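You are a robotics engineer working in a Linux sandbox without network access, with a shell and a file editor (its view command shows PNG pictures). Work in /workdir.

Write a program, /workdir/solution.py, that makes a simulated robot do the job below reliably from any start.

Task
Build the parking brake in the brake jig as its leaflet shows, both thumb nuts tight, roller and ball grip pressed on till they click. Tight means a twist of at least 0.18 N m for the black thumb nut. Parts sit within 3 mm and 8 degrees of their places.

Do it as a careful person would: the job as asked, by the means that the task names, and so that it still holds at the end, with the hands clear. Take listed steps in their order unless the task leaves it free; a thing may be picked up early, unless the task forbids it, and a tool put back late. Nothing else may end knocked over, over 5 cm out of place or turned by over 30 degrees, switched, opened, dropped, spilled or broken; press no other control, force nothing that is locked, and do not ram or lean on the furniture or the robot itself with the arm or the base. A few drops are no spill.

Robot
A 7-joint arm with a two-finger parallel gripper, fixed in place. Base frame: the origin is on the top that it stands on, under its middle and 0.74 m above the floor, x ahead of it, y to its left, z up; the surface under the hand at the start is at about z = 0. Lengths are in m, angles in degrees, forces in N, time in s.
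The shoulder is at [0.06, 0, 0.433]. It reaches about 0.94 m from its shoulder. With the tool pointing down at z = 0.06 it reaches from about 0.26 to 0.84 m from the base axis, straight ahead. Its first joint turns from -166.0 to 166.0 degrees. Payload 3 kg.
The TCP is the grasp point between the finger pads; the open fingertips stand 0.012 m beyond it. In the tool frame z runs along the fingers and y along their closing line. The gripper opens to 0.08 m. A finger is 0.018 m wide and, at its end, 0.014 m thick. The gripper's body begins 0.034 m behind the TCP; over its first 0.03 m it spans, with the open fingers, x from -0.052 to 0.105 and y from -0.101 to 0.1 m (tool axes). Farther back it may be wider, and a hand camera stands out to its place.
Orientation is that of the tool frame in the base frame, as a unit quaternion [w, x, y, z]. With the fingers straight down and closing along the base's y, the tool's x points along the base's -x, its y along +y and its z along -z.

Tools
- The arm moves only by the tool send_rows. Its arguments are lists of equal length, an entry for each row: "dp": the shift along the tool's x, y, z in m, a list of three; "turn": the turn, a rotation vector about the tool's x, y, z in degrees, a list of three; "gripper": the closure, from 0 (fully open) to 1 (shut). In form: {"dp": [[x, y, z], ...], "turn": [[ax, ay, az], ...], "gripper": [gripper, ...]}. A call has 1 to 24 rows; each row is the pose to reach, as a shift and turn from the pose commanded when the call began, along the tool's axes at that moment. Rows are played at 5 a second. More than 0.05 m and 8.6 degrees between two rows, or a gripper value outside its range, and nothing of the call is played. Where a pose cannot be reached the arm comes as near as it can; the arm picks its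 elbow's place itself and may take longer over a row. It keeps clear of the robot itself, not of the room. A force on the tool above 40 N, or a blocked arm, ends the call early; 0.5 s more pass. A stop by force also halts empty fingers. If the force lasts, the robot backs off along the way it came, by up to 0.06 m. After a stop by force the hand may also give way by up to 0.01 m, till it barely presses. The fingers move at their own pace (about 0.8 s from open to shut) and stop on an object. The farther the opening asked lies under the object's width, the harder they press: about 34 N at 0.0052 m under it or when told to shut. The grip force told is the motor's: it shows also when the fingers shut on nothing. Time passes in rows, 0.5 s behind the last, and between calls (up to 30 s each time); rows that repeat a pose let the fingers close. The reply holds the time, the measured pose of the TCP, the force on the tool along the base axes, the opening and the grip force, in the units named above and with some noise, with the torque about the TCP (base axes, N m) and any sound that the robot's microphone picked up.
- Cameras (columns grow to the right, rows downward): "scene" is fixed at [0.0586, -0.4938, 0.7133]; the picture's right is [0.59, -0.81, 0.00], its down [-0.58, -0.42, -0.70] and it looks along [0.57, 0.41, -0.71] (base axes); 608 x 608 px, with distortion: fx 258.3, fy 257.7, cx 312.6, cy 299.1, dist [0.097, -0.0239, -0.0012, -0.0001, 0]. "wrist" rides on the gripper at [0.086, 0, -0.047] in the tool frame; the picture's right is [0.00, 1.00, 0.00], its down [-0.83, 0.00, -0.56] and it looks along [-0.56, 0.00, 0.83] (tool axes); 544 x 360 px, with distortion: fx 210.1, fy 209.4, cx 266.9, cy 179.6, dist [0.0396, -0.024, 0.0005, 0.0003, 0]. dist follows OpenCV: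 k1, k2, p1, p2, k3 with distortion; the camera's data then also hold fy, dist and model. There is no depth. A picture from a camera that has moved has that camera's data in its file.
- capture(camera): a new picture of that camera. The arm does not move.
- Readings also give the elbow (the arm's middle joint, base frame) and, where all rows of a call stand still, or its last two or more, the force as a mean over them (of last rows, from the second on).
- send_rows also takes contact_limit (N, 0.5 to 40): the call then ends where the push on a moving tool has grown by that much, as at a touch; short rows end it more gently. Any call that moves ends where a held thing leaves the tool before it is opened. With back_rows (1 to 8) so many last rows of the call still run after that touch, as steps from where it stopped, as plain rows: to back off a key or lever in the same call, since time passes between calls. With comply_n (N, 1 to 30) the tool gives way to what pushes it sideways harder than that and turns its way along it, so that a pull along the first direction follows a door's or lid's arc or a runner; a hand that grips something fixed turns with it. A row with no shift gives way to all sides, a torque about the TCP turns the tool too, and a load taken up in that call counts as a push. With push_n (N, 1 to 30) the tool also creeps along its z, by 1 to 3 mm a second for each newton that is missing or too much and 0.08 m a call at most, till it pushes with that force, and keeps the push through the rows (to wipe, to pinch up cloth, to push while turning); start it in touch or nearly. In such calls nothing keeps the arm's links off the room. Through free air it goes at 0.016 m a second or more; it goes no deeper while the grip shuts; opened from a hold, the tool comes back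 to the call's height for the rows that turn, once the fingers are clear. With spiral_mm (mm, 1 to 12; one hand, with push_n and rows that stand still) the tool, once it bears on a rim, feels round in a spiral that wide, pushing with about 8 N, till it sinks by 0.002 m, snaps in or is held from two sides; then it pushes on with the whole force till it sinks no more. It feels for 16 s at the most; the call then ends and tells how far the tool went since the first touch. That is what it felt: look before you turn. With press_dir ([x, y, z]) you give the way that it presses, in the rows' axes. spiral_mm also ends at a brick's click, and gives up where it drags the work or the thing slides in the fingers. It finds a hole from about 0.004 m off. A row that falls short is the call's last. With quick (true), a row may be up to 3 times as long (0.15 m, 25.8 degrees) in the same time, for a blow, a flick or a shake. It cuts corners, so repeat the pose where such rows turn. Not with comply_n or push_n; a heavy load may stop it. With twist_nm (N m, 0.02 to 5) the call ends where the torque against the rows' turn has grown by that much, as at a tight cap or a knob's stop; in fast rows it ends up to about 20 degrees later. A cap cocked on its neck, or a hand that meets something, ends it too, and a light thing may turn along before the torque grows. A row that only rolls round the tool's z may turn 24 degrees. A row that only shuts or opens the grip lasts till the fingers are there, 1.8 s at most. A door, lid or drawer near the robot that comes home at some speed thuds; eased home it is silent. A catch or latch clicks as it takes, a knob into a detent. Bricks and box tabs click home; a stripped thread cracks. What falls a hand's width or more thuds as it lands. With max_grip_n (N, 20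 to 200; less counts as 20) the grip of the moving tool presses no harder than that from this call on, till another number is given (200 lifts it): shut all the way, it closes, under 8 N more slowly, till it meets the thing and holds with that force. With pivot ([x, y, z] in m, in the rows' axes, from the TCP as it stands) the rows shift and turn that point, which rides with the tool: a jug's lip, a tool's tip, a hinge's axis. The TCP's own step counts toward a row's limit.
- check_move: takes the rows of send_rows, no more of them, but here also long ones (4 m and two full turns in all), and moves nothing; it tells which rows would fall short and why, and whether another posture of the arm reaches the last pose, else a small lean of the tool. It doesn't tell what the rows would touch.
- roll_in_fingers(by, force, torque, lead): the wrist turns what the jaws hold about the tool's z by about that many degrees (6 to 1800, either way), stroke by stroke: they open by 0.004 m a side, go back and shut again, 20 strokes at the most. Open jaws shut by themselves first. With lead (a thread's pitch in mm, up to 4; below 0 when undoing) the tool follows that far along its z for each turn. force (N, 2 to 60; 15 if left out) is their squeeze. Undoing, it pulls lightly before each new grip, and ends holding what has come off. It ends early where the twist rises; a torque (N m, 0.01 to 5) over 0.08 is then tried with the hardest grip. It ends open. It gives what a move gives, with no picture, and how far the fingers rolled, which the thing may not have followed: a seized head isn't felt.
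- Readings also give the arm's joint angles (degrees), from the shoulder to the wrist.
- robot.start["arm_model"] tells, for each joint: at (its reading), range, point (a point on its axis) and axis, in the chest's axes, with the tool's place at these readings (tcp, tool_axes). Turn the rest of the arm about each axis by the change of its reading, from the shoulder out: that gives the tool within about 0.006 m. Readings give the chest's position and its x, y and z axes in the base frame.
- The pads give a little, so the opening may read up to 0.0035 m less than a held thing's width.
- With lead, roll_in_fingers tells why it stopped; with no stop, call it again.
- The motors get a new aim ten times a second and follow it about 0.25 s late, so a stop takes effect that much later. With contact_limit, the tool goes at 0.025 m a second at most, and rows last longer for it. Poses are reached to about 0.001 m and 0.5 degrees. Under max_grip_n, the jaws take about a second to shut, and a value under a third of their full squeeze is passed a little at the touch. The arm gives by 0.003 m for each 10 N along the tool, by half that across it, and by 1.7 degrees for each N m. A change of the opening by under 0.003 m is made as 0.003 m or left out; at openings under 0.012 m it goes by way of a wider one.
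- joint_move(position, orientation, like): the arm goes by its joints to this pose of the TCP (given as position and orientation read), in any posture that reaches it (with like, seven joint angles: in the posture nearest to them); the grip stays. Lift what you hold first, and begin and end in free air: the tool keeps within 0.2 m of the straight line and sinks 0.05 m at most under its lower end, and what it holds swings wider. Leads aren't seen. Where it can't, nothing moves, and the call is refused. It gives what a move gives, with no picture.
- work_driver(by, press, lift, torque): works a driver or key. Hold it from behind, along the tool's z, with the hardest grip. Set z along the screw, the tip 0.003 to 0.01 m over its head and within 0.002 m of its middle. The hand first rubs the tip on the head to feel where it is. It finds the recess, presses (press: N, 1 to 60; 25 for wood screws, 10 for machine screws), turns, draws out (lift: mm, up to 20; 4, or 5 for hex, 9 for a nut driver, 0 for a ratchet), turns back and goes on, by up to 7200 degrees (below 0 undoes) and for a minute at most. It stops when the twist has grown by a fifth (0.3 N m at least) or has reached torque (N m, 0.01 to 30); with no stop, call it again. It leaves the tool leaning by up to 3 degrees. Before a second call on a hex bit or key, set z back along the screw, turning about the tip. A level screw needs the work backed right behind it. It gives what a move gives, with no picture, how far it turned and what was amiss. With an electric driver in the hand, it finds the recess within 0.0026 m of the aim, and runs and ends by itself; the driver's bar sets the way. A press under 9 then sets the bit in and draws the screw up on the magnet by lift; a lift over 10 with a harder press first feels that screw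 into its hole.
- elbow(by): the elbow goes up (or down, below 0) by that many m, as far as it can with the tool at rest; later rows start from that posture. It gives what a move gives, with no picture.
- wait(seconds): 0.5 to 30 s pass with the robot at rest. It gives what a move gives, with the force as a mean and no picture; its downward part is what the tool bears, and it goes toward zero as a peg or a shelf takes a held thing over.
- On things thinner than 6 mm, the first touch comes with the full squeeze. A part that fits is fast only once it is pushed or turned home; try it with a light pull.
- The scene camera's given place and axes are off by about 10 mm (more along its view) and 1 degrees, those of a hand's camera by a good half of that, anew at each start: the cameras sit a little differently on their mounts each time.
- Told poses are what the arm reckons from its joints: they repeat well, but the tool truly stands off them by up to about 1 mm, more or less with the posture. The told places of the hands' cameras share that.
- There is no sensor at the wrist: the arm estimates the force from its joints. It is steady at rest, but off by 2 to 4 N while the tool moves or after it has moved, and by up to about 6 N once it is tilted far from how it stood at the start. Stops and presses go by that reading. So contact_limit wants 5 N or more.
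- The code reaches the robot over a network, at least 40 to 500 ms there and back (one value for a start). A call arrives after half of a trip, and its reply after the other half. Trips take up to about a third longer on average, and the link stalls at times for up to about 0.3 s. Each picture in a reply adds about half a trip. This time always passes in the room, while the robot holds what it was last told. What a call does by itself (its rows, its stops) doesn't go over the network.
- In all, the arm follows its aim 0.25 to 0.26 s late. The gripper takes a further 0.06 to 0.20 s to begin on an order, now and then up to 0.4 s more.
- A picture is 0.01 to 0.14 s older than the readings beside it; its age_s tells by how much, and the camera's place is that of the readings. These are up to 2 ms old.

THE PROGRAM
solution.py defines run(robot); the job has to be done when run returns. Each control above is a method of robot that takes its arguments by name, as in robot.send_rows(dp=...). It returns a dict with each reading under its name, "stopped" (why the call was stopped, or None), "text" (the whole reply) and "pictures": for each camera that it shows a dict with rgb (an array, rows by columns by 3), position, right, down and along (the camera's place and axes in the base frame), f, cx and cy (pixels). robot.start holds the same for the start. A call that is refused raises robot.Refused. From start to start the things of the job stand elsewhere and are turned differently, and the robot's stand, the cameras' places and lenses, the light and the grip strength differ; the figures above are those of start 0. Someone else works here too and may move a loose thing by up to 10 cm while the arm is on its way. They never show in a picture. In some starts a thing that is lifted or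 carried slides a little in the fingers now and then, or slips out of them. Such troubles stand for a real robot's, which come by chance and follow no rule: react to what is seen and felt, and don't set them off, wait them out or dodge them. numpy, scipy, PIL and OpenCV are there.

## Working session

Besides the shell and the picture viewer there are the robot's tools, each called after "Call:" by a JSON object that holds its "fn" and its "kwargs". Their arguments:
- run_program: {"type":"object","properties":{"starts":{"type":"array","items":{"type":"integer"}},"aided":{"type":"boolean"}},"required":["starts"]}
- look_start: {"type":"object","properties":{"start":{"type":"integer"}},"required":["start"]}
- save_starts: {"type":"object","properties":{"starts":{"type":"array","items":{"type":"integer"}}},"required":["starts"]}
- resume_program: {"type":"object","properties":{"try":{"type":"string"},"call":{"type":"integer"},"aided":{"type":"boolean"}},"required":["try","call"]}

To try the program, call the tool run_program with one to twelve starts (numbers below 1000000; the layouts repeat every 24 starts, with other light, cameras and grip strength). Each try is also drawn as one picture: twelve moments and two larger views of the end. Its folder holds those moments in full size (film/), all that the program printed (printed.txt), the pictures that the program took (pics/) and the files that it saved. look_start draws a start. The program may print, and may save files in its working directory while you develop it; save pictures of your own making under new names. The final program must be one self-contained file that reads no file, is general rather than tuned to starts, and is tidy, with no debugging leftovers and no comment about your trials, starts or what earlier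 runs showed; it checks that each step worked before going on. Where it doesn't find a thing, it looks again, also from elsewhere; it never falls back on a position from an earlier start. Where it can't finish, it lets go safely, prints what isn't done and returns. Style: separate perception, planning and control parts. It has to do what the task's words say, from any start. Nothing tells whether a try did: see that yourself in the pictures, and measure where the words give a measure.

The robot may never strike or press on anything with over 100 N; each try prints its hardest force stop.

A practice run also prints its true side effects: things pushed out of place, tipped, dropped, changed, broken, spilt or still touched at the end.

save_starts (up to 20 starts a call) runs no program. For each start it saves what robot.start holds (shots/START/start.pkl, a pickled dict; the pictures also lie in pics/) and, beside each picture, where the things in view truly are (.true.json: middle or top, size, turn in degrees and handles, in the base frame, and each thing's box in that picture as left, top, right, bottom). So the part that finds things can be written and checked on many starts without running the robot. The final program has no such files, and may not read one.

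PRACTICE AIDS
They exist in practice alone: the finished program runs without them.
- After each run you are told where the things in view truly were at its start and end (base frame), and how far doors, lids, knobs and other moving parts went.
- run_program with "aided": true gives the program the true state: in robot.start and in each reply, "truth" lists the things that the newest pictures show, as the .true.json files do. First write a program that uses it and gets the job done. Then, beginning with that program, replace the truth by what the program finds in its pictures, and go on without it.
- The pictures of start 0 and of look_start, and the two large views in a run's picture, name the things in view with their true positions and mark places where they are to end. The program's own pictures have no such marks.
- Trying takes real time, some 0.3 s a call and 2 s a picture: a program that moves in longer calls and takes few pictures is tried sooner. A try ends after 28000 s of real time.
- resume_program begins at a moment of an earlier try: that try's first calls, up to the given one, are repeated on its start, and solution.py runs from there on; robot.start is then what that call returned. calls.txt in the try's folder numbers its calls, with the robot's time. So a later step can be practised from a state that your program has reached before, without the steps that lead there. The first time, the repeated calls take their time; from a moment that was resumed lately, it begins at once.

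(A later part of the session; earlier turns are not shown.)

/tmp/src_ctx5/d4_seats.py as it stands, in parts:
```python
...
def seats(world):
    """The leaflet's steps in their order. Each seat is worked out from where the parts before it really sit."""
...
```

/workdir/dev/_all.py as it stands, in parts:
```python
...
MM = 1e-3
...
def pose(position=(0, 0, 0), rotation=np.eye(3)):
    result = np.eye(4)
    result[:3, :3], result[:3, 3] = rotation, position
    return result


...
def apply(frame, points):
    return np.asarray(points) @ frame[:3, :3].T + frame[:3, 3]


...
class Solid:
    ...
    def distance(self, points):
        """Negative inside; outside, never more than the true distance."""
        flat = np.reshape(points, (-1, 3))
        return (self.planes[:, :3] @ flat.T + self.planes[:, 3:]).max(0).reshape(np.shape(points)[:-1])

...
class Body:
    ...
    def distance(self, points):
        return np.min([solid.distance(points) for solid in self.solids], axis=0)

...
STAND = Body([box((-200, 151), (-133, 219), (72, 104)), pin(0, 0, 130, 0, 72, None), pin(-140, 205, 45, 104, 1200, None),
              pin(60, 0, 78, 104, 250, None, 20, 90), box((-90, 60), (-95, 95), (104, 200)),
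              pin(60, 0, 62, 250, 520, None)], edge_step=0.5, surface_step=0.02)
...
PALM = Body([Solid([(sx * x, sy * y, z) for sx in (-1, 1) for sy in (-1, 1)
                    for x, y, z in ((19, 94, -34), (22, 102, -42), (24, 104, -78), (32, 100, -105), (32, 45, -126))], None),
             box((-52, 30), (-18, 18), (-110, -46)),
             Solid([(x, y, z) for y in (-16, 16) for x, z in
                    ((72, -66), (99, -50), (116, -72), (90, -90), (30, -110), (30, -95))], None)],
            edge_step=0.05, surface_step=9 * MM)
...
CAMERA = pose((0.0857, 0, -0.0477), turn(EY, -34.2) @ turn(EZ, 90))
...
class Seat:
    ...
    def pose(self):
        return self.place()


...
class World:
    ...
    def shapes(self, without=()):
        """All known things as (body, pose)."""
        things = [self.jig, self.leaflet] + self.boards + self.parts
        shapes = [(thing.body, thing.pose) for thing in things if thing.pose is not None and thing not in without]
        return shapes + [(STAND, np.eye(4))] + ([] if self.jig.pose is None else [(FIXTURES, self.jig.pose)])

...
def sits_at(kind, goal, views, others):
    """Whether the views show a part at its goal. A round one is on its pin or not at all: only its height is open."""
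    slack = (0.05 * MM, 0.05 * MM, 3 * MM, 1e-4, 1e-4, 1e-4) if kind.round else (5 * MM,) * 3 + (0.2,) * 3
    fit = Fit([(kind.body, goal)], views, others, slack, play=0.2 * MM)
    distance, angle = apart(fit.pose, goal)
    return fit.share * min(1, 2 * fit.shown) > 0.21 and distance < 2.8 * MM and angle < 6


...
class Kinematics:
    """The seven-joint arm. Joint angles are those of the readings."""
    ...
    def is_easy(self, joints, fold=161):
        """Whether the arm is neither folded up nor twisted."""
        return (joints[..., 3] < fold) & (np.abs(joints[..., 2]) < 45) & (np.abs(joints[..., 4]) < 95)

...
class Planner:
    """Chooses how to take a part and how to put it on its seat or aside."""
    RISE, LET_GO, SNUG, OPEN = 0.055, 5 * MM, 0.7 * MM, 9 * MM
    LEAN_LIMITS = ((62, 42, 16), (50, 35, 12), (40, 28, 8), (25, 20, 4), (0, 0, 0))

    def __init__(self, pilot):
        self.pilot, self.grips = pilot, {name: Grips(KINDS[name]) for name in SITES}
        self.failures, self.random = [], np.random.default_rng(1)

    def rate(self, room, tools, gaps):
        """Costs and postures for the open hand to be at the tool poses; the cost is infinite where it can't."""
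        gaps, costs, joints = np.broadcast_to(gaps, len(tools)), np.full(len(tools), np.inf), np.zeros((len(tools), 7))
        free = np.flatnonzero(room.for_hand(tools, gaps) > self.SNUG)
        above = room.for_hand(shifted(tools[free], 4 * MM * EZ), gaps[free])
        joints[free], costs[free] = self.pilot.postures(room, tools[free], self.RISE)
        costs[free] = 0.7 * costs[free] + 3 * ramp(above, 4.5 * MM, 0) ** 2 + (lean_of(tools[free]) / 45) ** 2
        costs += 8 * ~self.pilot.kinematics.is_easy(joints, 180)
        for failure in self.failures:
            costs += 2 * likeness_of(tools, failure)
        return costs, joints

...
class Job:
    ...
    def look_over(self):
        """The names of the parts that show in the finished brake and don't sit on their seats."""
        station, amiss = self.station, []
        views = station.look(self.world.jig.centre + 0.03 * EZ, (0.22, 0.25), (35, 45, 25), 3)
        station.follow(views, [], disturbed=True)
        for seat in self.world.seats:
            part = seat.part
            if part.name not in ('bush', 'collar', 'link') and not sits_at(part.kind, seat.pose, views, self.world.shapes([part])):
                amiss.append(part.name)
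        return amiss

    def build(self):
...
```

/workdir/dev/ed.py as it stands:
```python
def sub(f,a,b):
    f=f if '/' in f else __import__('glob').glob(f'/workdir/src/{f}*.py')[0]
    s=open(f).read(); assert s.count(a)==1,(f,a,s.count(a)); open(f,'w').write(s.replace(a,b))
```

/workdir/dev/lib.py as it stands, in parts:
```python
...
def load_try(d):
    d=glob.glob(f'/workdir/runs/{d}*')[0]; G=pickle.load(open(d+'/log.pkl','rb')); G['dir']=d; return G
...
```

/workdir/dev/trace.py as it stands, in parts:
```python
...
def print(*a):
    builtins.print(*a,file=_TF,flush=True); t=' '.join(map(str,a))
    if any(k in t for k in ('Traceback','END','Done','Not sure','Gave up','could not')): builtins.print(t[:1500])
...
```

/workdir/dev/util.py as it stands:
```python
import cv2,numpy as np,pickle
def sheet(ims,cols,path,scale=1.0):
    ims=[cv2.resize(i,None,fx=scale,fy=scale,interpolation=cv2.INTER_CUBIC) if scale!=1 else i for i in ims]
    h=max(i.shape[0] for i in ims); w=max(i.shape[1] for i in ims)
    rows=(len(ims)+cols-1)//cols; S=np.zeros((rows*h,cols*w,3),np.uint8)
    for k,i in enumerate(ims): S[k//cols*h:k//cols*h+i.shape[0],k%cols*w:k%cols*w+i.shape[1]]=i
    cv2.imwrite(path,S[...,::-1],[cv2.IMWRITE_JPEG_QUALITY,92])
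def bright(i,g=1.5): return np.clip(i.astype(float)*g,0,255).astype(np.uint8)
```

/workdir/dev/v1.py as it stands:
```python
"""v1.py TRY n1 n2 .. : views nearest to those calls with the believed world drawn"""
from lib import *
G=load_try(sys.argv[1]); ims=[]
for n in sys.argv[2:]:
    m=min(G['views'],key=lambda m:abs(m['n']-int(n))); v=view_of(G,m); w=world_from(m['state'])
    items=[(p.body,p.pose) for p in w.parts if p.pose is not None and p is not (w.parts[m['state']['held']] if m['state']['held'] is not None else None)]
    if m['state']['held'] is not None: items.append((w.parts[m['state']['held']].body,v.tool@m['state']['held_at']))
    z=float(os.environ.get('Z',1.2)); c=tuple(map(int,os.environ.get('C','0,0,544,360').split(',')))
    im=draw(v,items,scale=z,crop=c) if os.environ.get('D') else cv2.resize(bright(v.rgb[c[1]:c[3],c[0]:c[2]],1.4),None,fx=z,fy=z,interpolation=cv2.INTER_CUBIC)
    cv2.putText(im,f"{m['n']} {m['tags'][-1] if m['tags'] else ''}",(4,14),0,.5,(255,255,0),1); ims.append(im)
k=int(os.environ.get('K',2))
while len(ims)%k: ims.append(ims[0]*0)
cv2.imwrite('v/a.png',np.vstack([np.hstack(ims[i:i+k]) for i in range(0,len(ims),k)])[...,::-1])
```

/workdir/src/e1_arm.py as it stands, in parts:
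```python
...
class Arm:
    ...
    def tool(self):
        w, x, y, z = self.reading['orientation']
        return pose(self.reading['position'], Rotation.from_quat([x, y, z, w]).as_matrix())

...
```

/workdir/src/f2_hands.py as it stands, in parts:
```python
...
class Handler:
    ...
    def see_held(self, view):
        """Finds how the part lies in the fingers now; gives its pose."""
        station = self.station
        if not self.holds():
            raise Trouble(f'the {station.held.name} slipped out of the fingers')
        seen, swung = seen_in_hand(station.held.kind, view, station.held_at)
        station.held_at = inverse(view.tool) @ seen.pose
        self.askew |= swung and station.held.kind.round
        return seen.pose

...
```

```bash
cd /workdir/dev; cat > t53.py <<'E'
from lib import *
import re
start=pickle.load(open(glob.glob('/workdir/shots/*/start.pkl')[0],'rb')); K=Kinematics(start)
pts=PALM.surface
def info(T):
    P=apply(T,pts); d=np.array([s.distance(P) for s in STAND.solids]); k=np.unravel_index(d.argmin(),d.shape)
    col=d[[3,4,5]]; j=np.unravel_index(col.argmin(),col.shape)
    r=np.hypot(P[:,0]-.06,P[:,1]); 
    return f"min {d.min()*1000:.0f} solid{k[0]} | column {col.min()*1000:.0f} s{j[0]+3} hand{(pts[j[1]]*1000).round()} at r{r[j[1]]*1000:.0f} z{P[j[1],2]*1000:.0f}", col.min()
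bad=[[15,22,6,170,17,28,-2],[8,22,9,170,27,28,-4],[17,22,5,169,14,28,-1],[28,20,-4,171,36,20,-16],[18,10,5,165,49,13,12],[27,9,0,157,-2,46,-181],[-56,13,2,166,34,25,-178],[-38,13,-3,165,-9,23,-2]]
for q in bad: print('REF',q,info(K.tool(np.array(q,float)))[0])
good=[]
for r in sorted(glob.glob('/workdir/runs/02[23]_*')):
    r=r.split('/')[-1]
    try: G=load_try(r)
    except Exception as e: continue
    for c in G['calls']:
        R=c['r']
        if 'position' not in R: continue
        w,x,y,z=R['orientation']; T=pose(R['position'],Rotation.from_quat([x,y,z,w]).as_matrix())
        if np.hypot(*T[:2,3])>.4: continue
        if 'out of reach' in R['text']:
            print('SHORT',r,c['n'],np.round(R['joint angles']),info(T)[0],re.search(r'\(row \d+: (.*?)\)',R['text']).group(1)[:70]); continue
        s,d=info(T); good.append((d,r,c['n'],c['name'],np.round(R['joint angles']),s))
good.sort(key=lambda g:g[0])
for g in good[:30]: print('ok',*g[1:])
E
OMP_NUM_THREADS=1 python3 t53.py
```

```text
REF [15, 22, 6, 170, 17, 28, -2] min 15 solid3 | column 15 s3 hand[ 99. -16. -50.] at r86 z190
REF [8, 22, 9, 170, 27, 28, -4] min 21 solid3 | column 21 s3 hand[ 99. -16. -50.] at r92 z190
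REF [17, 22, 5, 169, 14, 28, -1] min 22 solid3 | column 22 s3 hand[ 99. -16. -50.] at r94 z188
REF [28, 20, -4, 171, 36, 20, -16] min 21 solid3 | column 21 s3 hand[ 99. -16. -50.] at r96 z179
REF [18, 10, 5, 165, 49, 13, 12] min 112 solid0 | column 132 s3 hand[  22. -102.  -42.] at r210 z177
REF [27, 9, 0, 157, -2, 46, -181] min 102 solid0 | column 179 s3 hand[-52.  18. -46.] at r251 z224
REF [-56, 13, 2, 166, 34, 25, -178] min 52 solid0 | column 91 s4 hand[-19.  55. -34.] at r206 z154
REF [-38, 13, -3, 165, -9, 23, -2] min 73 solid0 | column 104 s3 hand[116.  16. -72.] at r171 z225
SHORT 023_start129 642 [ 17.  30.   5. 165.   9.  24.  -0.] min 21 solid3 | column 21 s3 hand[ 99. -16. -50.] at r100 z159 the arm would meet the robot's body; short by 0.005 m and 0.0 degrees
SHORT 023_start129 661 [  1.  32.  10. 166.  38.  23.  -9.] min 13 solid0 | column 22 s3 hand[ 99. -16. -50.] at r99 z157 the arm would meet the robot's body; short by 0.006 m and 0.0 degrees
SHORT 023_start129 698 [  3.  31.  10. 166.  33.  23.  -8.] min 21 solid0 | column 22 s3 hand[ 99. -16. -50.] at r100 z158 the arm would meet the robot's body; short by 0.003 m and 0.0 degrees
SHORT 023_start129 920 [ 41.  32.   8. 134. 163. -14. 120.] min 42 solid0 | column 129 s4 hand[ -32.  100. -105.] at r237 z203 joint 5, 7 at its end (1 is at the shoulder
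SHORT 023_start130 905 [-12.  31.   8. 136. 165. -14. 118.] min 117 solid0 | column 133 s3 hand[ 24. 104. -74.] at r211 z173 joint 5, 7 at its end (1 is at the shoulder
ok 023_start113 723 send_rows [-23.  38.   9. 163.  63.  -1. -50.] min 8 solid0 | column 14 s3 hand[116.  16. -72.] at r93 z138
ok 023_start113 721 send_rows [-18.  34.   5. 165.  61.   2. -48.] min 14 solid3 | column 14 s3 hand[116.  16. -72.] at r93 z153
ok 023_start113 722 send_rows [-23.  38.   9. 163.  63.  -1. -50.] min 8 solid0 | column 14 s3 hand[116.  16. -72.] at r93 z139
ok 023_start111 544 send_rows [ -25.   41.    6.  164.  -63.   17. -133.] min 4 solid0 | column 17 s3 hand[-52.  18. -46.] at r95 z95
ok 023_start111 546 send_rows [ -27.   38.    8.  166.  -60.   18. -135.] min 4 solid0 | column 17 s3 hand[-52.  18. -46.] at r95 z107
ok 023_start111 543 send_rows [ -27.   38.    8.  166.  -60.   18. -135.] min 4 solid0 | column 17 s3 hand[-52.  18. -46.] at r95 z108
ok 023_start111 545 send_rows [ -25.   41.    6.  164.  -63.   17. -133.] min 4 solid0 | column 17 s3 hand[-52.  18. -46.] at r95 z95
ok 023_start113 579 send_rows [-46.  34.   2. 167.  48.  -1. -47.] min 5 solid0 | column 18 s4 hand[116.  -3. -72.] at r108 z152
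ok 023_start113 577 send_rows [-48.  38.   4. 165.  48.  -3. -48.] min 6 solid0 | column 18 s4 hand[116.  -3. -72.] at r109 z140
ok 023_start113 578 send_rows [-48.  38.   4. 165.  48.  -3. -48.] min 6 solid0 | column 18 s4 hand[116.  -3. -72.] at r109 z140
ok 023_start113 576 send_rows [-45.  34.   2. 166.  48.  -1. -47.] min 6 solid0 | column 19 s4 hand[116.  -3. -72.] at r108 z152
ok 023_start129 572 send_rows [ 24.  33. -11. 166. -50.   1.  31.] min 16 solid0 | column 19 s3 hand[116.  16. -72.] at r98 z154
ok 023_start129 574 send_rows [ 27.  37. -12. 164. -50.  -2.  32.] min 9 solid0 | column 20 s3 hand[116.  16. -72.] at r98 z139
ok 023_start129 573 send_rows [ 27.  37. -12. 164. -50.  -2.  32.] min 9 solid0 | column 20 s3 hand[116.  16. -72.] at r98 z139
ok 023_start113 718 joint_move [ -4.  22.  -8. 171.  51.  10. -37.] min 21 solid3 | column 21 s3 hand[116.  16. -72.] at r93 z193
ok 023_start113 725 wait [ -5.  22.  -8. 172.  51.  10. -37.] min 21 solid3 | column 21 s3 hand[116.  16. -72.] at r93 z193
ok 023_start113 719 wait [ -4.  22.  -8. 171.  51.  10. -37.] min 21 solid3 | column 21 s3 hand[116.  16. -72.] at r93 z193
ok 023_start113 724 send_rows [ -5.  22.  -8. 172.  51.  10. -37.] min 21 solid3 | column 21 s3 hand[116.  16. -72.] at r93 z193
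ok 023_start129 644 send_rows [ 17.  30.   5. 165.   9.  24.  -0.] min 21 solid3 | column 21 s3 hand[ 99. -16. -50.] at r100 z159
ok 023_start129 643 send_rows [ 17.  34.   5. 164.   9.  23.  -0.] min 22 solid3 | column 22 s3 hand[ 99. -16. -50.] at r100 z147
ok 023_start129 700 send_rows [  3.  31.  10. 166.  33.  23.  -8.] min 21 solid0 | column 22 s3 hand[ 99. -16. -50.] at r99 z158
ok 023_start129 663 send_rows [  1.  32.  10. 166.  38.  23.  -9.] min 13 solid0 | column 22 s3 hand[ 99. -16. -50.] at r100 z157
ok 023_start129 699 send_rows [  2.  35.  10. 164.  34.  21.  -8.] min 21 solid0 | column 22 s3 hand[ 99. -16. -50.] at r100 z146
ok 023_start129 662 send_rows [  1.  35.  11. 164.  38.  21. -10.] min 14 solid0 | column 22 s3 hand[ 99. -16. -50.] at r100 z145
ok 023_start111 713 joint_move [-26.  26.  36. 172.  68.  -1. -12.] min 20 solid0 | column 25 s3 hand[  22. -102.  -42.] at r104 z137
ok 023_start111 714 wait [-26.  26.  36. 172.  67.  -1. -13.] min 20 solid0 | column 25 s3 hand[  22. -102.  -42.] at r105 z137
ok 023_start130 537 send_rows [-15.  47. -30. 163. -59. -28.  68.] min 10 solid0 | column 25 s3 hand[116. -16. -72.] at r104 z122
ok 023_start130 538 send_rows [-15.  47. -30. 163. -59. -28.  68.] min 11 solid0 | column 25 s3 hand[116. -16. -72.] at r104 z122
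ok 023_start111 717 send_rows [-37.  49.  38. 165.  60. -20. -17.] min 6 solid0 | column 25 s3 hand[  22. -102.  -42.] at r105 z82
ok 023_start130 536 send_rows [-16.  43. -30. 164. -62. -25.  70.] min 11 solid0 | column 26 s3 hand[116. -16. -72.] at r104 z135
```

```bash
cd /workdir/dev; sed -i 's|^    return f"min.*|    c=apply(T,CAMERA[:3,3]); return f"cam r{np.hypot(c[0]-.06,c[1])*1000:.1f} z{c[2]*1000:.0f}", np.hypot(c[0]-.06,c[1])|' t53.py; OMP_NUM_THREADS=1 python3 t53.py | cut -c1-150 | head -28
```

```text
REF [15, 22, 6, 170, 17, 28, -2] cam r101.8 z179
REF [8, 22, 9, 170, 27, 28, -4] cam r109.9 z180
REF [17, 22, 5, 169, 14, 28, -1] cam r108.9 z177
REF [28, 20, -4, 171, 36, 20, -16] cam r111.8 z170
REF [18, 10, 5, 165, 49, 13, 12] cam r261.1 z199
REF [27, 9, 0, 157, -2, 46, -181] cam r366.5 z152
REF [-56, 13, 2, 166, 34, 25, -178] cam r321.2 z123
REF [-38, 13, -3, 165, -9, 23, -2] cam r194.1 z192
SHORT 023_start129 642 [ 17.  30.   5. 165.   9.  24.  -0.] cam r112.5 z149 the arm would meet the robot's body; short by 0.005 m and 0.0 degrees
SHORT 023_start129 661 [  1.  32.  10. 166.  38.  23.  -9.] cam r117.2 z147 the arm would meet the robot's body; short by 0.006 m and 0.0 degrees
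SHORT 023_start129 698 [  3.  31.  10. 166.  33.  23.  -8.] cam r117.6 z148 the arm would meet the robot's body; short by 0.003 m and 0.0 degrees
SHORT 023_start129 920 [ 41.  32.   8. 134. 163. -14. 120.] cam r321.0 z146 joint 5, 7 at its end (1 is at the shoulder
SHORT 023_start130 905 [-12.  31.   8. 136. 165. -14. 118.] cam r313.1 z147 joint 5, 7 at its end (1 is at the shoulder
ok 023_start129 644 send_rows [ 17.  30.   5. 165.   9.  24.  -0.] cam r112.4 z149
ok 023_start129 643 send_rows [ 17.  34.   5. 164.   9.  23.  -0.] cam r113.0 z136
ok 023_start113 718 joint_move [ -4.  22.  -8. 171.  51.  10. -37.] cam r113.2 z160
ok 023_start113 725 wait [ -5.  22.  -8. 172.  51.  10. -37.] cam r113.3 z160
ok 023_start113 723 send_rows [-23.  38.   9. 163.  63.  -1. -50.] cam r113.3 z105
ok 023_start113 719 wait [ -4.  22.  -8. 171.  51.  10. -37.] cam r113.3 z160
ok 023_start113 721 send_rows [-18.  34.   5. 165.  61.   2. -48.] cam r113.3 z120
ok 023_start113 724 send_rows [ -5.  22.  -8. 172.  51.  10. -37.] cam r113.3 z160
ok 023_start113 722 send_rows [-23.  38.   9. 163.  63.  -1. -50.] cam r113.4 z105
ok 023_start129 700 send_rows [  3.  31.  10. 166.  33.  23.  -8.] cam r117.2 z148
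ok 023_start129 699 send_rows [  2.  35.  10. 164.  34.  21.  -8.] cam r117.6 z136
ok 023_start129 663 send_rows [  1.  32.  10. 166.  38.  23.  -9.] cam r117.7 z147
ok 023_start129 662 send_rows [  1.  35.  11. 164.  38.  21. -10.] cam r117.9 z134
ok 023_start129 721 send_rows [ 21.  37.   3. 158.   1.  35.   2.] cam r119.3 z139
ok 023_start129 719 send_rows [ 21.  40.   3. 156.   1.  34.   2.] cam r119.4 z127
```

```bash
cd /workdir/dev; python3 - <<'E'
from ed import sub
sub('d3',"""        costs += 8 * ~self.pilot.kinematics.is_easy(joints, 180)
""","""        from_base = np.linalg.norm((tools @ CAMERA)[:, :2, 3] - self.pilot.kinematics.shoulder[:2], axis=1)
        costs += 8 * ~self.pilot.kinematics.is_easy(joints, 180) + np.maximum(self.CAMERA_FROM_BASE - from_base, 0) / MM
""")
sub('d3',"    RISE, LET_GO, SNUG, OPEN = 0.055, 5 * MM, 0.7 * MM, 9 * MM\n","    RISE, LET_GO, SNUG, OPEN, CAMERA_FROM_BASE = 0.055, 5 * MM, 0.7 * MM, 9 * MM, 0.121\n")
E
for s in 111 113 119 129 130; do echo == $s; sed -n '/look_over/,$p' ../runs/023_start$s/trace.txt | cut -c1-200; done; sed -n 224,310p ../runs/023_start115/trace.txt | tail -22 | cut -c1-200
```

```text
== 111
#960 t2108 cpu193 look_over 
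      view off [-0.11  0.2   0.22] rv[-0.18 -0.01 -0.1 ] mount[0.58 0.45]-1.4 lever[ 0.19 -0.2 ]-0.9 shoe [-0.06  0.67]-1.2
      sits mount True share 0.40 shown 1.1 [ 1.24  0.07 -0.73] rv[ 0.8 -0.3 -0.6]
      sits lever True share 0.63 shown 1.6 [-0.26 -0.14  0.06] rv[ 0.2  0.2 -0.9]
      sits shoe arm True share 0.38 shown 0.6 [ 0.53  0.77 -0.11] rv[ 1.4 -1.7 -1.5]
      sits cover True share 0.54 shown 1.7 [-0.06  0.05 -1.02] rv[ 0.8 -0.7  0.2]
      sits thumb nut True share 0.46 shown 3.0 [ 0.   -0.01 -0.88] rv[ 0. -0.  0.]
      sits thumb nut True share 0.50 shown 3.0 [ 0.    0.01 -0.7 ] rv[ 0. -0. -0.]
      sits roller True share 0.63 shown 3.0 [0.03 0.   0.45] rv[-0.  0.  0.]
      sits ball grip True share 0.81 shown 3.0 [-0.04 -0.01  0.04] rv[ 0.  0. -0.]
Done: the brake is built.
END 972 t 2129.0
END cpu 194 MB 568
== 113
#1129 t2452 cpu228 look_over 
      view off [-0.11  0.24  0.68] rv[-0.24  0.01  0.03] mount[0.04 0.14]-0.9 lever[-0.58 -0.17]0.0 shoe [ 0.15 -0.48]-0.0
      sits mount True share 0.44 shown 1.0 [ 0.2   0.09 -0.24] rv[ 0.6 -0.2 -0.6]
      sits lever True share 0.61 shown 1.4 [-0.35 -0.19  0.12] rv[-0.1 -0.1  0. ]
      sits shoe arm True share 0.62 shown 0.7 [ 0.34  0.12 -1.24] rv[ 3.5 -1.4  0.1]
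      sits cover True share 0.58 shown 1.7 [-0.27  0.49 -0.8 ] rv[ 0.7 -0.4 -0.8]
      sits thumb nut True share 0.50 shown 3.0 [-0.    0.02 -0.66] rv[ 0. -0.  0.]
      sits thumb nut True share 0.51 shown 3.0 [-0.01  0.01 -0.72] rv[ 0. -0. -0.]
      sits roller True share 0.75 shown 3.0 [0.01 0.02 0.34] rv[-0. -0. -0.]
      sits ball grip True share 0.83 shown 3.0 [-0.02  0.    0.18] rv[ 0. -0. -0.]
Done: the brake is built.
END 1140 t 2470.2
END cpu 229 MB 619
== 119
#879 t1906 cpu209 look_over 
      view off [ 0.03 -0.02  0.49] rv[-0.32 -0.43 -0.02] mount[ 0.75 -0.3 ]0.9 lever[0.56 0.03]-0.2 shoe [0.21 0.08]0.2
      sits mount True share 0.35 shown 1.1 [0.58 0.02 0.12] rv[ 0.3 -0.2  0.5]
      sits lever False share 0.45 shown 1.4 [ 0.65 -0.88  0.54] rv[-6.4  0.3 -0.2]
      sits shoe arm True share 0.51 shown 0.8 [0.15 0.39 0.49] rv[1.  0.7 0. ]
      sits cover True share 0.52 shown 1.7 [ 0.07 -0.28 -1.23] rv[ 0.5 -1.4  0.2]
      sits thumb nut True share 0.47 shown 3.0 [ 0.   -0.   -0.67] rv[0. 0. 0.]
      sits thumb nut True share 0.40 shown 3.0 [ 0.    0.01 -0.5 ] rv[0. 0. 0.]
      sits roller True share 0.58 shown 3.0 [-0.03 -0.01  0.13] rv[ 0. -0.  0.]
      sits ball grip True share 0.71 shown 3.0 [ 0.01  0.01 -0.32] rv[0. 0. 0.]
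Not sure that these still sit right: lever.
END 889 t 1924.7
END cpu 211 MB 649
== 129
#1172 t2576 cpu223 look_over 
      view off [-0.03 -0.16  0.51] rv[-0.27 -0.01 -0.12] mount[ 0.32 -0.41]-0.9 lever[ 0.28 -0.23]0.1 shoe [-0.14 -0.1 ]-0.1
      sits mount False share 0.46 shown 1.0 [ 1.3   0.78 -2.62] rv[ 1.8 -2.  -1.2]
      sits lever True share 0.65 shown 1.6 [ 0.29 -0.22  0.04] rv[-0.1  0.1  0.1]
      sits shoe arm True share 0.41 shown 0.7 [ 0.92 -0.57  0.01] rv[-2.  -2.  -0.6]
      sits cover True share 0.54 shown 1.7 [-0.48 -0.2  -0.57] rv[ 0.8 -0.3  0.2]
      sits thumb nut True share 0.49 shown 3.0 [-0.   -0.   -0.77] rv[ 0. -0.  0.]
      sits thumb nut True share 0.51 shown 3.0 [-0.    0.02 -0.75] rv[ 0. -0. -0.]
      sits roller True share 0.73 shown 3.0 [ 0.03 -0.    0.12] rv[-0.  0.  0.]
      sits ball grip True share 0.88 shown 3.0 [-0.   -0.   -0.06] rv[0. 0. 0.]
Not sure that these still sit right: mount.
END 1183 t 2595.6
END cpu 224 MB 574
== 130
#1198 t2652 cpu232 look_over 
      view off [-0.04 -0.45  0.59] rv[-0.31 -0.23 -0.06] mount[-0.18  0.22]-0.9 lever[ 1.02 -0.07]-0.5 shoe [0.53 0.48]-0.6
      sits mount True share 0.27 shown 1.4 [-0.06  0.1   0.07] rv[-0.1 -0.2 -0.8]
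      sits lever True share 0.51 shown 1.6 [ 0.76 -0.09 -0.16] rv[-0.3  0.3 -0.5]
      sits shoe arm True share 0.45 shown 0.6 [ 0.61  0.8  -0.6 ] rv[ 2.1 -0.  -0.8]
      sits cover True share 0.47 shown 1.8 [ 0.58 -0.7  -0.88] rv[-0.2  0.   0.8]
      sits thumb nut True share 0.43 shown 3.0 [ 0.    0.   -0.78] rv[ 0. -0.  0.]
      sits thumb nut True share 0.44 shown 3.0 [-0.    0.   -0.93] rv[ 0. -0.  0.]
      sits roller True share 0.56 shown 3.0 [-0.01  0.03  0.05] rv[ 0. -0. -0.]
      sits ball grip True share 0.75 shown 3.0 [-0.04  0.01  0.  ] rv[-0.  0.  0.]
Done: the brake is built.
END 1209 t 2668.4
END cpu 233 MB 660
    saw cover score 0.72/0.53 [239. -97.  19.] err[ 1.83  0.19 -1.21] tilt 11/12
  #885 t1608 cpu191 take cover cover
    grip lean 11 ways 1 1 w 42.0 cost 0.8 q[  6.  50.  10.  99.   4.  25. -86.]
    sight [-0.27  0.64 -0.06] err[ 1.55  0.83 -1.28] tilt 11/12
Trying again: the grip on the cover missed.
#895 t1632 cpu191 recover 
#896 t1634 cpu191 build_in cover
    saw cover score 0.65/0.50 [216. -99.  16.] err[ 1.03 -0.5  -0.62] tilt 12/13
  #906 t1650 cpu193 take cover cover
    grip PINCH lean 11 ways 1 1 w 43.4 cost 5.3 q[  7.  48.  10. 104.   3.  22. -85.]
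    sight [-0.39  0.38  0.01] err[ 0.63 -0.12 -0.61] tilt 12/13
Trying again: the cover slipped out of the fingers.
#917 t1678 cpu199 recover 
  #918 t1680 cpu199 find_again cover
    MISSED cover score 0.10/0.04  
!! #978 refused joint_move it found no way there; nothing moved from None to [  27.    9.   -0.  157.   -2.   46. -181.]
!! #1009 refused joint_move it found no way there; nothing moved from None to [-18.  72.   5.  58.   4.  26. -20.]
!! #1023 refused joint_move it found no way there; nothing moved from None to [-38.  13.  -3. 165.  -9.  23.  -2.]
!! #1031 refused joint_move it found no way there; nothing moved from None to [ -56.   13.    2.  166.   34.   25. -178.]
    MISSED cover score 0.12/0.04  
#1038 t1885 cpu221 build_in cover
  #1038 t1885 cpu221 find_again cover
```

```bash
cd /workdir/dev; python3 - <<'E'
from ed import sub
sub('g',"""        for seat in self.world.seats:
            part = seat.part
            if part.name not in ('bush', 'collar', 'link') and not sits_at(part.kind, seat.pose, views, self.world.shapes([part])):
                amiss.append(part.name)
        return amiss
""","""        return [seat.name for seat in self.world.seats if (seat.fixing or seat.name == 'cover')
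                and not sits_at(seat.part.kind, seat.pose, views, self.world.shapes([seat.part]))]
""")
sub('g',"""        station, amiss = self.station, []
""","""        station = self.station
""")
sub('g','''The names of the parts that show in the finished brake and don't sit on their seats.''','''The names of the finished brake's topmost parts that don't sit on their seats. They hold all the others.''')
E
python3 - <<'E'
import pickle
G=pickle.load(open('/workdir/runs/023_start115/log.pkl','rb'))
print([m['n'] for m in G['views'] if 905<m['n']<980])
for m in G['views']:
    if 915<m['n']<940:
        print(m['n'],[(t['centre'],t['tilt']) for t in m['truth'] if 'cover' in t['name']])
E
Z=1.3 K=2 python3 v1.py 023_start115 917 921 925 928; cat ../src/c2_search.py
```

```text
[906, 910, 917, 921, 924, 928, 931, 934, 937, 941, 945, 949, 953, 956, 959, 962, 965, 968, 971, 974, 977]
917 [([0.691, 0.119, 0.046], 61)]
921 [([0.663, 0.1, 0.162], 44)]
924 [([0.685, 0.211, 0.152], 54)]
928 [([0.748, 0.103, 0.152], 55)]
931 [([0.614, 0.139, 0.152], 55)]
934 [([0.646, 0.143, 0.095], 55)]
937 [([0.696, 0.13, 0.094], 56)]


# ======================================================================================================================
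# Perception: finding things
# ======================================================================================================================

FLAT_SLACK = (0.01, 0.01, 1e-6, 1e-6, 1e-6, 0.1)
# The heights at which a part can stand: the bench, the boards, the jig's plate, the boards' rails and pegs.
SHELVES = np.array([0, 10, 14, 18]) * MM


def near_things(things, point, reach):
    return [(body, frame) for body, frame in things
            if np.linalg.norm(apply(frame, body.centre) - point) < body.radius + reach]


def open_pixels(view, things):
    """A mask of the pixels that none of the solids (solid, pose) covers."""
    mask = np.ones(view.rgb.shape[:2], np.uint8)
    for solid, frame in things + [(solid, frame) for body, frame in view.hand for solid in body.solids]:
        corners = apply(frame, solid.surface(0) if solid.large else solid.corners)
        corners = corners[(corners - view.eye) @ view.pose[:3, 2] > 0.02]
        if len(corners) > 2:
            hull = cv2.convexHull(np.round(view.project(corners)[0]).astype(np.int32))
            cv2.fillConvexPoly(mask, hull, 0)
            cv2.polylines(mask, [hull], True, 0, 2)
    return mask


class Evidence:
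    """From 0 to 1: how well several views agree that points lie in something of one material."""

    def __init__(self, views, material, known=()):
        alike = [(solid, frame) for body, frame in known for solid in body.solids
                 if solid.material in (material, None) or body is LEAFLET]
        self.layers = [(view, np.dstack([np.log(0.1 + 0.9 * view.likeness(material)), np.ones(view.rgb.shape[:2])])
                        .astype(np.float32) * open_pixels(view, alike)[..., None]) for view in views]

    def __call__(self, points):
        total = np.zeros(points.shape[:-1] + (2,), np.float32)
        for view, layer in self.layers:
            pixels, shown = view.project(points)
            total += shown[..., None] * sample(layer, pixels)
        return np.exp(total[..., 0] / np.maximum(total[..., 1], 1)) * (total[..., 1] > min(2, len(self.layers)) - 0.5)


class Volume(Grid):
    """The evidence for a material in the cells round a place, and the room that known things take up there."""
    HEIGHT = 0.085

    def __init__(self, views, material, known, middle, half, cell):
        super().__init__(np.r_[middle[:2] - half, -1.5 * cell], np.r_[middle[:2] + half, self.HEIGHT], cell)
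        self.depth = self.points[..., 2].copy()
        for body, frame in known:
            for solid in body.solids:
                corners = (apply(frame, solid.corners) - self.low) / cell
                cells = tuple(slice(max(0, int(low) - 2), max(0, int(high) + 4))
                              for low, high in zip(corners.min(0), corners.max(0)))
                self.depth[cells] = np.minimum(self.depth[cells], solid.distance(apply(inverse(frame), self.points[cells])))
        self.evidence = Evidence(views, material)(self.points.reshape(self.shape[0], -1, 3)).reshape(self.shape)
        self.evidence[self.depth < 0] = -0.3
        self.tops = np.where(self.depth < cell, self.points[..., 2] - np.maximum(self.depth, 0), 0).max(2)

    def clearance(self, points):
        """How far sets of points are above what could bear them."""
        return (points[..., 2] - self.tops[self.cells(points)[:2]]).min(-1)

    def rays(self, views, count, steps=7):
        """For some pixels that show the material, points along their rays where the other views allow it."""
        points, rays = self.points[(self.evidence > 0.55) & (self.depth > 1.5 * MM)], [np.zeros((0, steps, 3))]
        for view in views if len(points) else ():
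            pixels, ranges = view.project(points)[0], np.linalg.norm(points - view.eye, axis=1)
            bins = np.floor(pixels / (1.3 * self.cell * view.focal / ranges.mean())) @ (1, 1e4)
            order = np.lexsort((ranges, bins))
            _, first, sizes = np.unique(bins[order], return_index=True, return_counts=True)
            rays.append(points[order[first[:, None] + (np.outer(sizes - 1, np.linspace(0, 1, steps)) + 0.5).astype(int)]])
        rays = np.concatenate(rays)
        return rays[np.random.default_rng(1).permutation(len(rays))[:count]]


def placed(points, centres, rotations):
    return centres[:, None] + points @ rotations.transpose(0, 2, 1)


def in_batches(function, *arrays, size=300):
    return np.concatenate([function(*(array[k:k + size] for array in arrays)) for k in range(0, len(arrays[0]), size)] or [[]])


def climb(rate, centres, rotations, spread, rounds, brood, origin=np.zeros(3), is_round=False, kept=6):
    """Better and better poses, bred from the best of those given; the best distinct ones with their rates. origin is
    where the poses' origin lies from the centres."""
    random, marks = np.random.default_rng(1), np.eye(3)[2:] if is_round else np.eye(3)[::2]
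    for count in range(rounds):
        rates = in_batches(rate, centres, rotations)
        traits = np.c_[centres / 0.01, (marks @ rotations.transpose(0, 2, 1)).reshape(len(rates), -1) / 0.5]
        best, rest = [], np.argsort(-rates)[:2000]
        while len(rest) and len(best) < max(kept, 40 * 0.7 ** count):
            best.append(rest[0])
            rest = rest[np.linalg.norm(traits[rest] - traits[rest[0]], axis=1) > 1]
        if count == rounds - 1:
            return [(rates[k], pose(centres[k] + rotations[k] @ origin, rotations[k])) for k in best]
        parents = np.resize(best, brood)
        steps = random.normal(size=(brood, 6)) * spread * 0.75 ** count
        steps[:len(best)] = 0
        centres = centres[parents] + steps[:, :3]
        rotations = Rotation.from_rotvec(steps[:, 3:]).as_matrix() @ rotations[parents]


def find_flat(kind, views, known, frame, xs, ys, yaws, tries=1500):
    """A thing that stands level in a region of the frame's plane, with its score."""
    def rate(centres, rotations):
        inside, outside = (evidence(placed(probes - kind.body.centre, centres, rotations)).mean(1)
                           for probes in (kind.inside, kind.outside))
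        return inside - outside

    evidence = Evidence(views, kind.material, known)
    x, y, yaw = np.random.default_rng(1).uniform(*np.transpose([xs, ys, yaws]), (tries, 3)).T
    rotations = frame[:3, :3] @ Rotation.from_rotvec(np.outer(yaw, EZ), degrees=True).as_matrix()
    centres = apply(frame, np.c_[x, y, 0 * x]) + rotations @ kind.body.centre
    return climb(rate, centres, rotations, (0.012, 0.012, 0, 0, 0, 0.08), 8, 300, -kind.body.centre)[0]


def find_seeds(kind, views, known, frame, xs, ys, count):
    """The likeliest places of a part in a region of the frame's plane, with their scores."""
    cell = max(2 * MM, np.sqrt(np.ptp(xs) * np.ptp(ys) / 40000))
    grid = np.stack(np.meshgrid(np.arange(*xs, cell), np.arange(*ys, cell)), -1)
    points = np.stack([apply(frame, np.dstack([grid, np.full(grid.shape[:2], z * MM)])) for z in (5, 12, 20, 28, 36)])
    levels = Evidence(views, kind.material, known)(points.reshape(-1, grid.shape[1], 3)) ** 2
    size, seeds = min(kind.body.radius / 2.2, 0.014) / cell, []
    levels = np.stack([cv2.GaussianBlur(level, (0, 0), size) - 0.7 * cv2.GaussianBlur(level, (0, 0), 3 * size)
                       for level in levels.reshape(points.shape[:3])])
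    levels[:, STAND.distance(points[0] * (1, 1, 0) + 0.09 * EZ) < 0] = 0
    while len(seeds) < count and levels.max() > 0.06:
        seeds.append((levels.max(), points[np.unravel_index(levels.argmax(), levels.shape)]))
        levels[:, np.linalg.norm(points[0, ..., :2] - seeds[-1][1][:2], axis=2) < 0.8 * kind.body.radius + 0.006] = 0
    return seeds


def best_views(views, known, point, count):
    """Views that show the point from close by and from directions well apart."""
    around = point + 0.012 * np.array([EX, -EX, EY, -EY, EZ])
    large = [(body, frame) for body, frame in known if body in (STAND, FIXTURES, LEAFLET)]
    rest, chosen = [view for view in views if view.sees(around, large).all()], []
    while rest and len(chosen) < count:
        chosen.append(min(rest, key=lambda view: np.linalg.norm(view.eye - point) * (
            1 + ramp(angle_between(point - view.eye, view.pose[:3, 2]), 30, 60)
            + sum(ramp(angle_between(view.eye - point, other.eye - point), 25, 0) for other in chosen))))
        rest.remove(chosen[-1])
    return chosen


class Sighting:
    """A part's pose fitted to the edges. Its worth is mostly the fit's share, and a little its being a usual pose."""

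    def __init__(self, kind, frame, views, known, level=False):
        centre = apply(frame, kind.body.centre)
        if level:
            frame = nudged(frame, np.r_[0, 0, 0, np.radians(turn_vector(align(frame[:3, 2], EZ)))], centre)
        fit = Fit([(kind.body, frame)], views, near_things(known, centre, 0.1),
                  (0.005,) * 3 + ((1e-6, 1e-6, 0.2) if level else (0.2,) * 3), most=200)
        sunk = -apply(fit.pose, kind.body.corners)[:, 2].min()
        drop = min(SHELVES + sunk, key=abs)
        self.pose = shifted(fit.pose, drop * EZ) if level and abs(drop) < 1.7 * MM else fit.pose
        self.worth = fit.share * min(1, fit.shown) * ramp(sunk, 8 * MM, 2 * MM) * (1.07 if level else 1)


def settle(kind, frame, views, known):
    """A free fit of a part and, if it lies nearly level, a level one. A round part's slight tilt can't be told."""
    free = Sighting(kind, frame, views, known)
    tilt = angle_between(free.pose[:3, 2], EZ)
    level = [Sighting(kind, free.pose, views, known, True)] if tilt * kind.body.radius < 0.5 else []
    return level if kind.round and tilt < 14 else [free] + level


class PoseSearch:
    """Finds the pose of a part round a seed: first one that lies within what the views show of its colour and covers
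    that, then one that fits the edges as well."""

    def __init__(self, kind, views, known, seed):
        self.kind, self.known, self.seed, self.random = kind, known, seed, np.random.default_rng(1)
        self.views, radius = best_views(views, known, seed, 5), kind.body.radius
        self.volume = Volume(self.views, kind.material, near_things(known, seed, 2 * radius + 0.02), seed,
                             1.8 * radius + 0.008, np.clip(radius / 18, 1.2 * MM, 2.2 * MM))
        self.rays = self.volume.rays(self.views, 200)

    def fill(self, centres, rotations):
        kind, volume = self.kind, self.volume
        inside, skin = (placed(probes - kind.body.centre, centres, rotations) for probes in (kind.inside, kind.skin))
        lean = np.abs(np.arccos(np.clip(rotations[:, 2, 2], -1, 1)) - np.arccos(kind.rest[2, 2]))
        return (volume.evidence[volume.cells(inside)].mean(1) - 0.1 * ramp(volume.clearance(skin), 1 * MM, 8 * MM)
                - 0.06 * ramp(lean, 0, 0.8))

    def rate(self, centres, rotations):
        local = (self.rays.reshape(-1, 3) - centres[:, None]).astype(np.float32) @ rotations.astype(np.float32)
        misses = self.kind.distances[self.kind.grid.cells(local + self.kind.body.centre.astype(np.float32))]
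        cover = ramp(misses.reshape(len(centres), len(self.rays), -1).min(2), 3 * MM, 0).mean(1)
        return (self.fill(centres, rotations) + cover) / 2

    def rough_poses(self, leans, tries):
        """Good poses with their rates, bred from ones that lean from the part's rest by about so many radians."""
        kind, volume, random = self.kind, self.volume, self.random
        odds = np.maximum(volume.evidence, 0.01) ** 4 * (np.linalg.norm(volume.points - self.seed, axis=-1) < 0.02)
        anchors = volume.points.reshape(-1, 3)[random.choice(odds.size, tries, p=odds.ravel() / odds.sum())]
        spins = Rotation.from_rotvec(np.outer(random.uniform(0, 2 * np.pi, tries), EZ))
        tilts = Rotation.from_rotvec(random.normal(size=(tries, 3)) * np.resize(leans, tries)[:, None])
        rotations = (spins * tilts).as_matrix() @ kind.rest
        starts = kind.inside[random.integers(len(kind.inside), size=tries)] - kind.body.centre
        centres = anchors - np.einsum('nij,nj->ni', rotations, starts)
        kept = np.argsort(-in_batches(self.fill, centres, rotations))[:tries // 8]
        swing = min(0.25, 0.004 / kind.body.radius + 0.06)
        spread = (0.003,) * 3 + (min(swing, max(leans)),) * 2 + (swing,)
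        return climb(self.rate, centres[kept], rotations[kept], spread, 9, tries // 30, -kind.body.centre, kind.round)

    def judged(self, frame):
        sightings = settle(self.kind, frame, self.views[:4], self.known)
        for sighting in sightings:
            where = apply(sighting.pose, self.kind.body.centre)[None], sighting.pose[None, :3, :3]
            sighting.score = sighting.worth * self.fill(*where)[0]
            sighting.merit = sighting.worth * max(0, self.rate(*where)[0]) ** 2
        return sightings

    def best(self, *guesses):
        """The best sighting, or None. Poses that are likely already can be given as guesses."""
        if len(self.views) < 2 or len(self.rays) < 20:
            return None
        found = self.rough_poses([0], 6000)[:2] + self.rough_poses([0.1, 0.3, 1.5], 24000)
        good = [frame for rate, frame in found if rate >= max(rate for rate, _ in found) - 0.12]
        sightings = [sighting for frame in good + list(guesses) for sighting in self.judged(frame)]
        for _ in range(6):
            best = max(sightings, key=lambda sighting: sighting.merit)
            step = self.random.normal(size=6) * ((1.5 * MM,) * 3 + (min(0.2, 0.003 / self.kind.body.radius + 0.06),) * 3)
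            if best.worth > 0.1:
                sightings += self.judged(nudged(best.pose, step, apply(best.pose, self.kind.body.centre)))
        return max(sightings, key=lambda sighting: sighting.merit)

    def confirm(self, frame):
        """The sighting of a part that is likely to be in this pose still, or None."""
        if len(self.views) > 1 and len(self.rays) >= 20:
            sighting = max(self.judged(frame), key=lambda sighting: sighting.merit)
            if sighting.score > 0.45 and sighting.merit > 0.35 and apart(sighting.pose, frame)[0] < 2 * MM:
                return sighting
        return self.best(frame)
```

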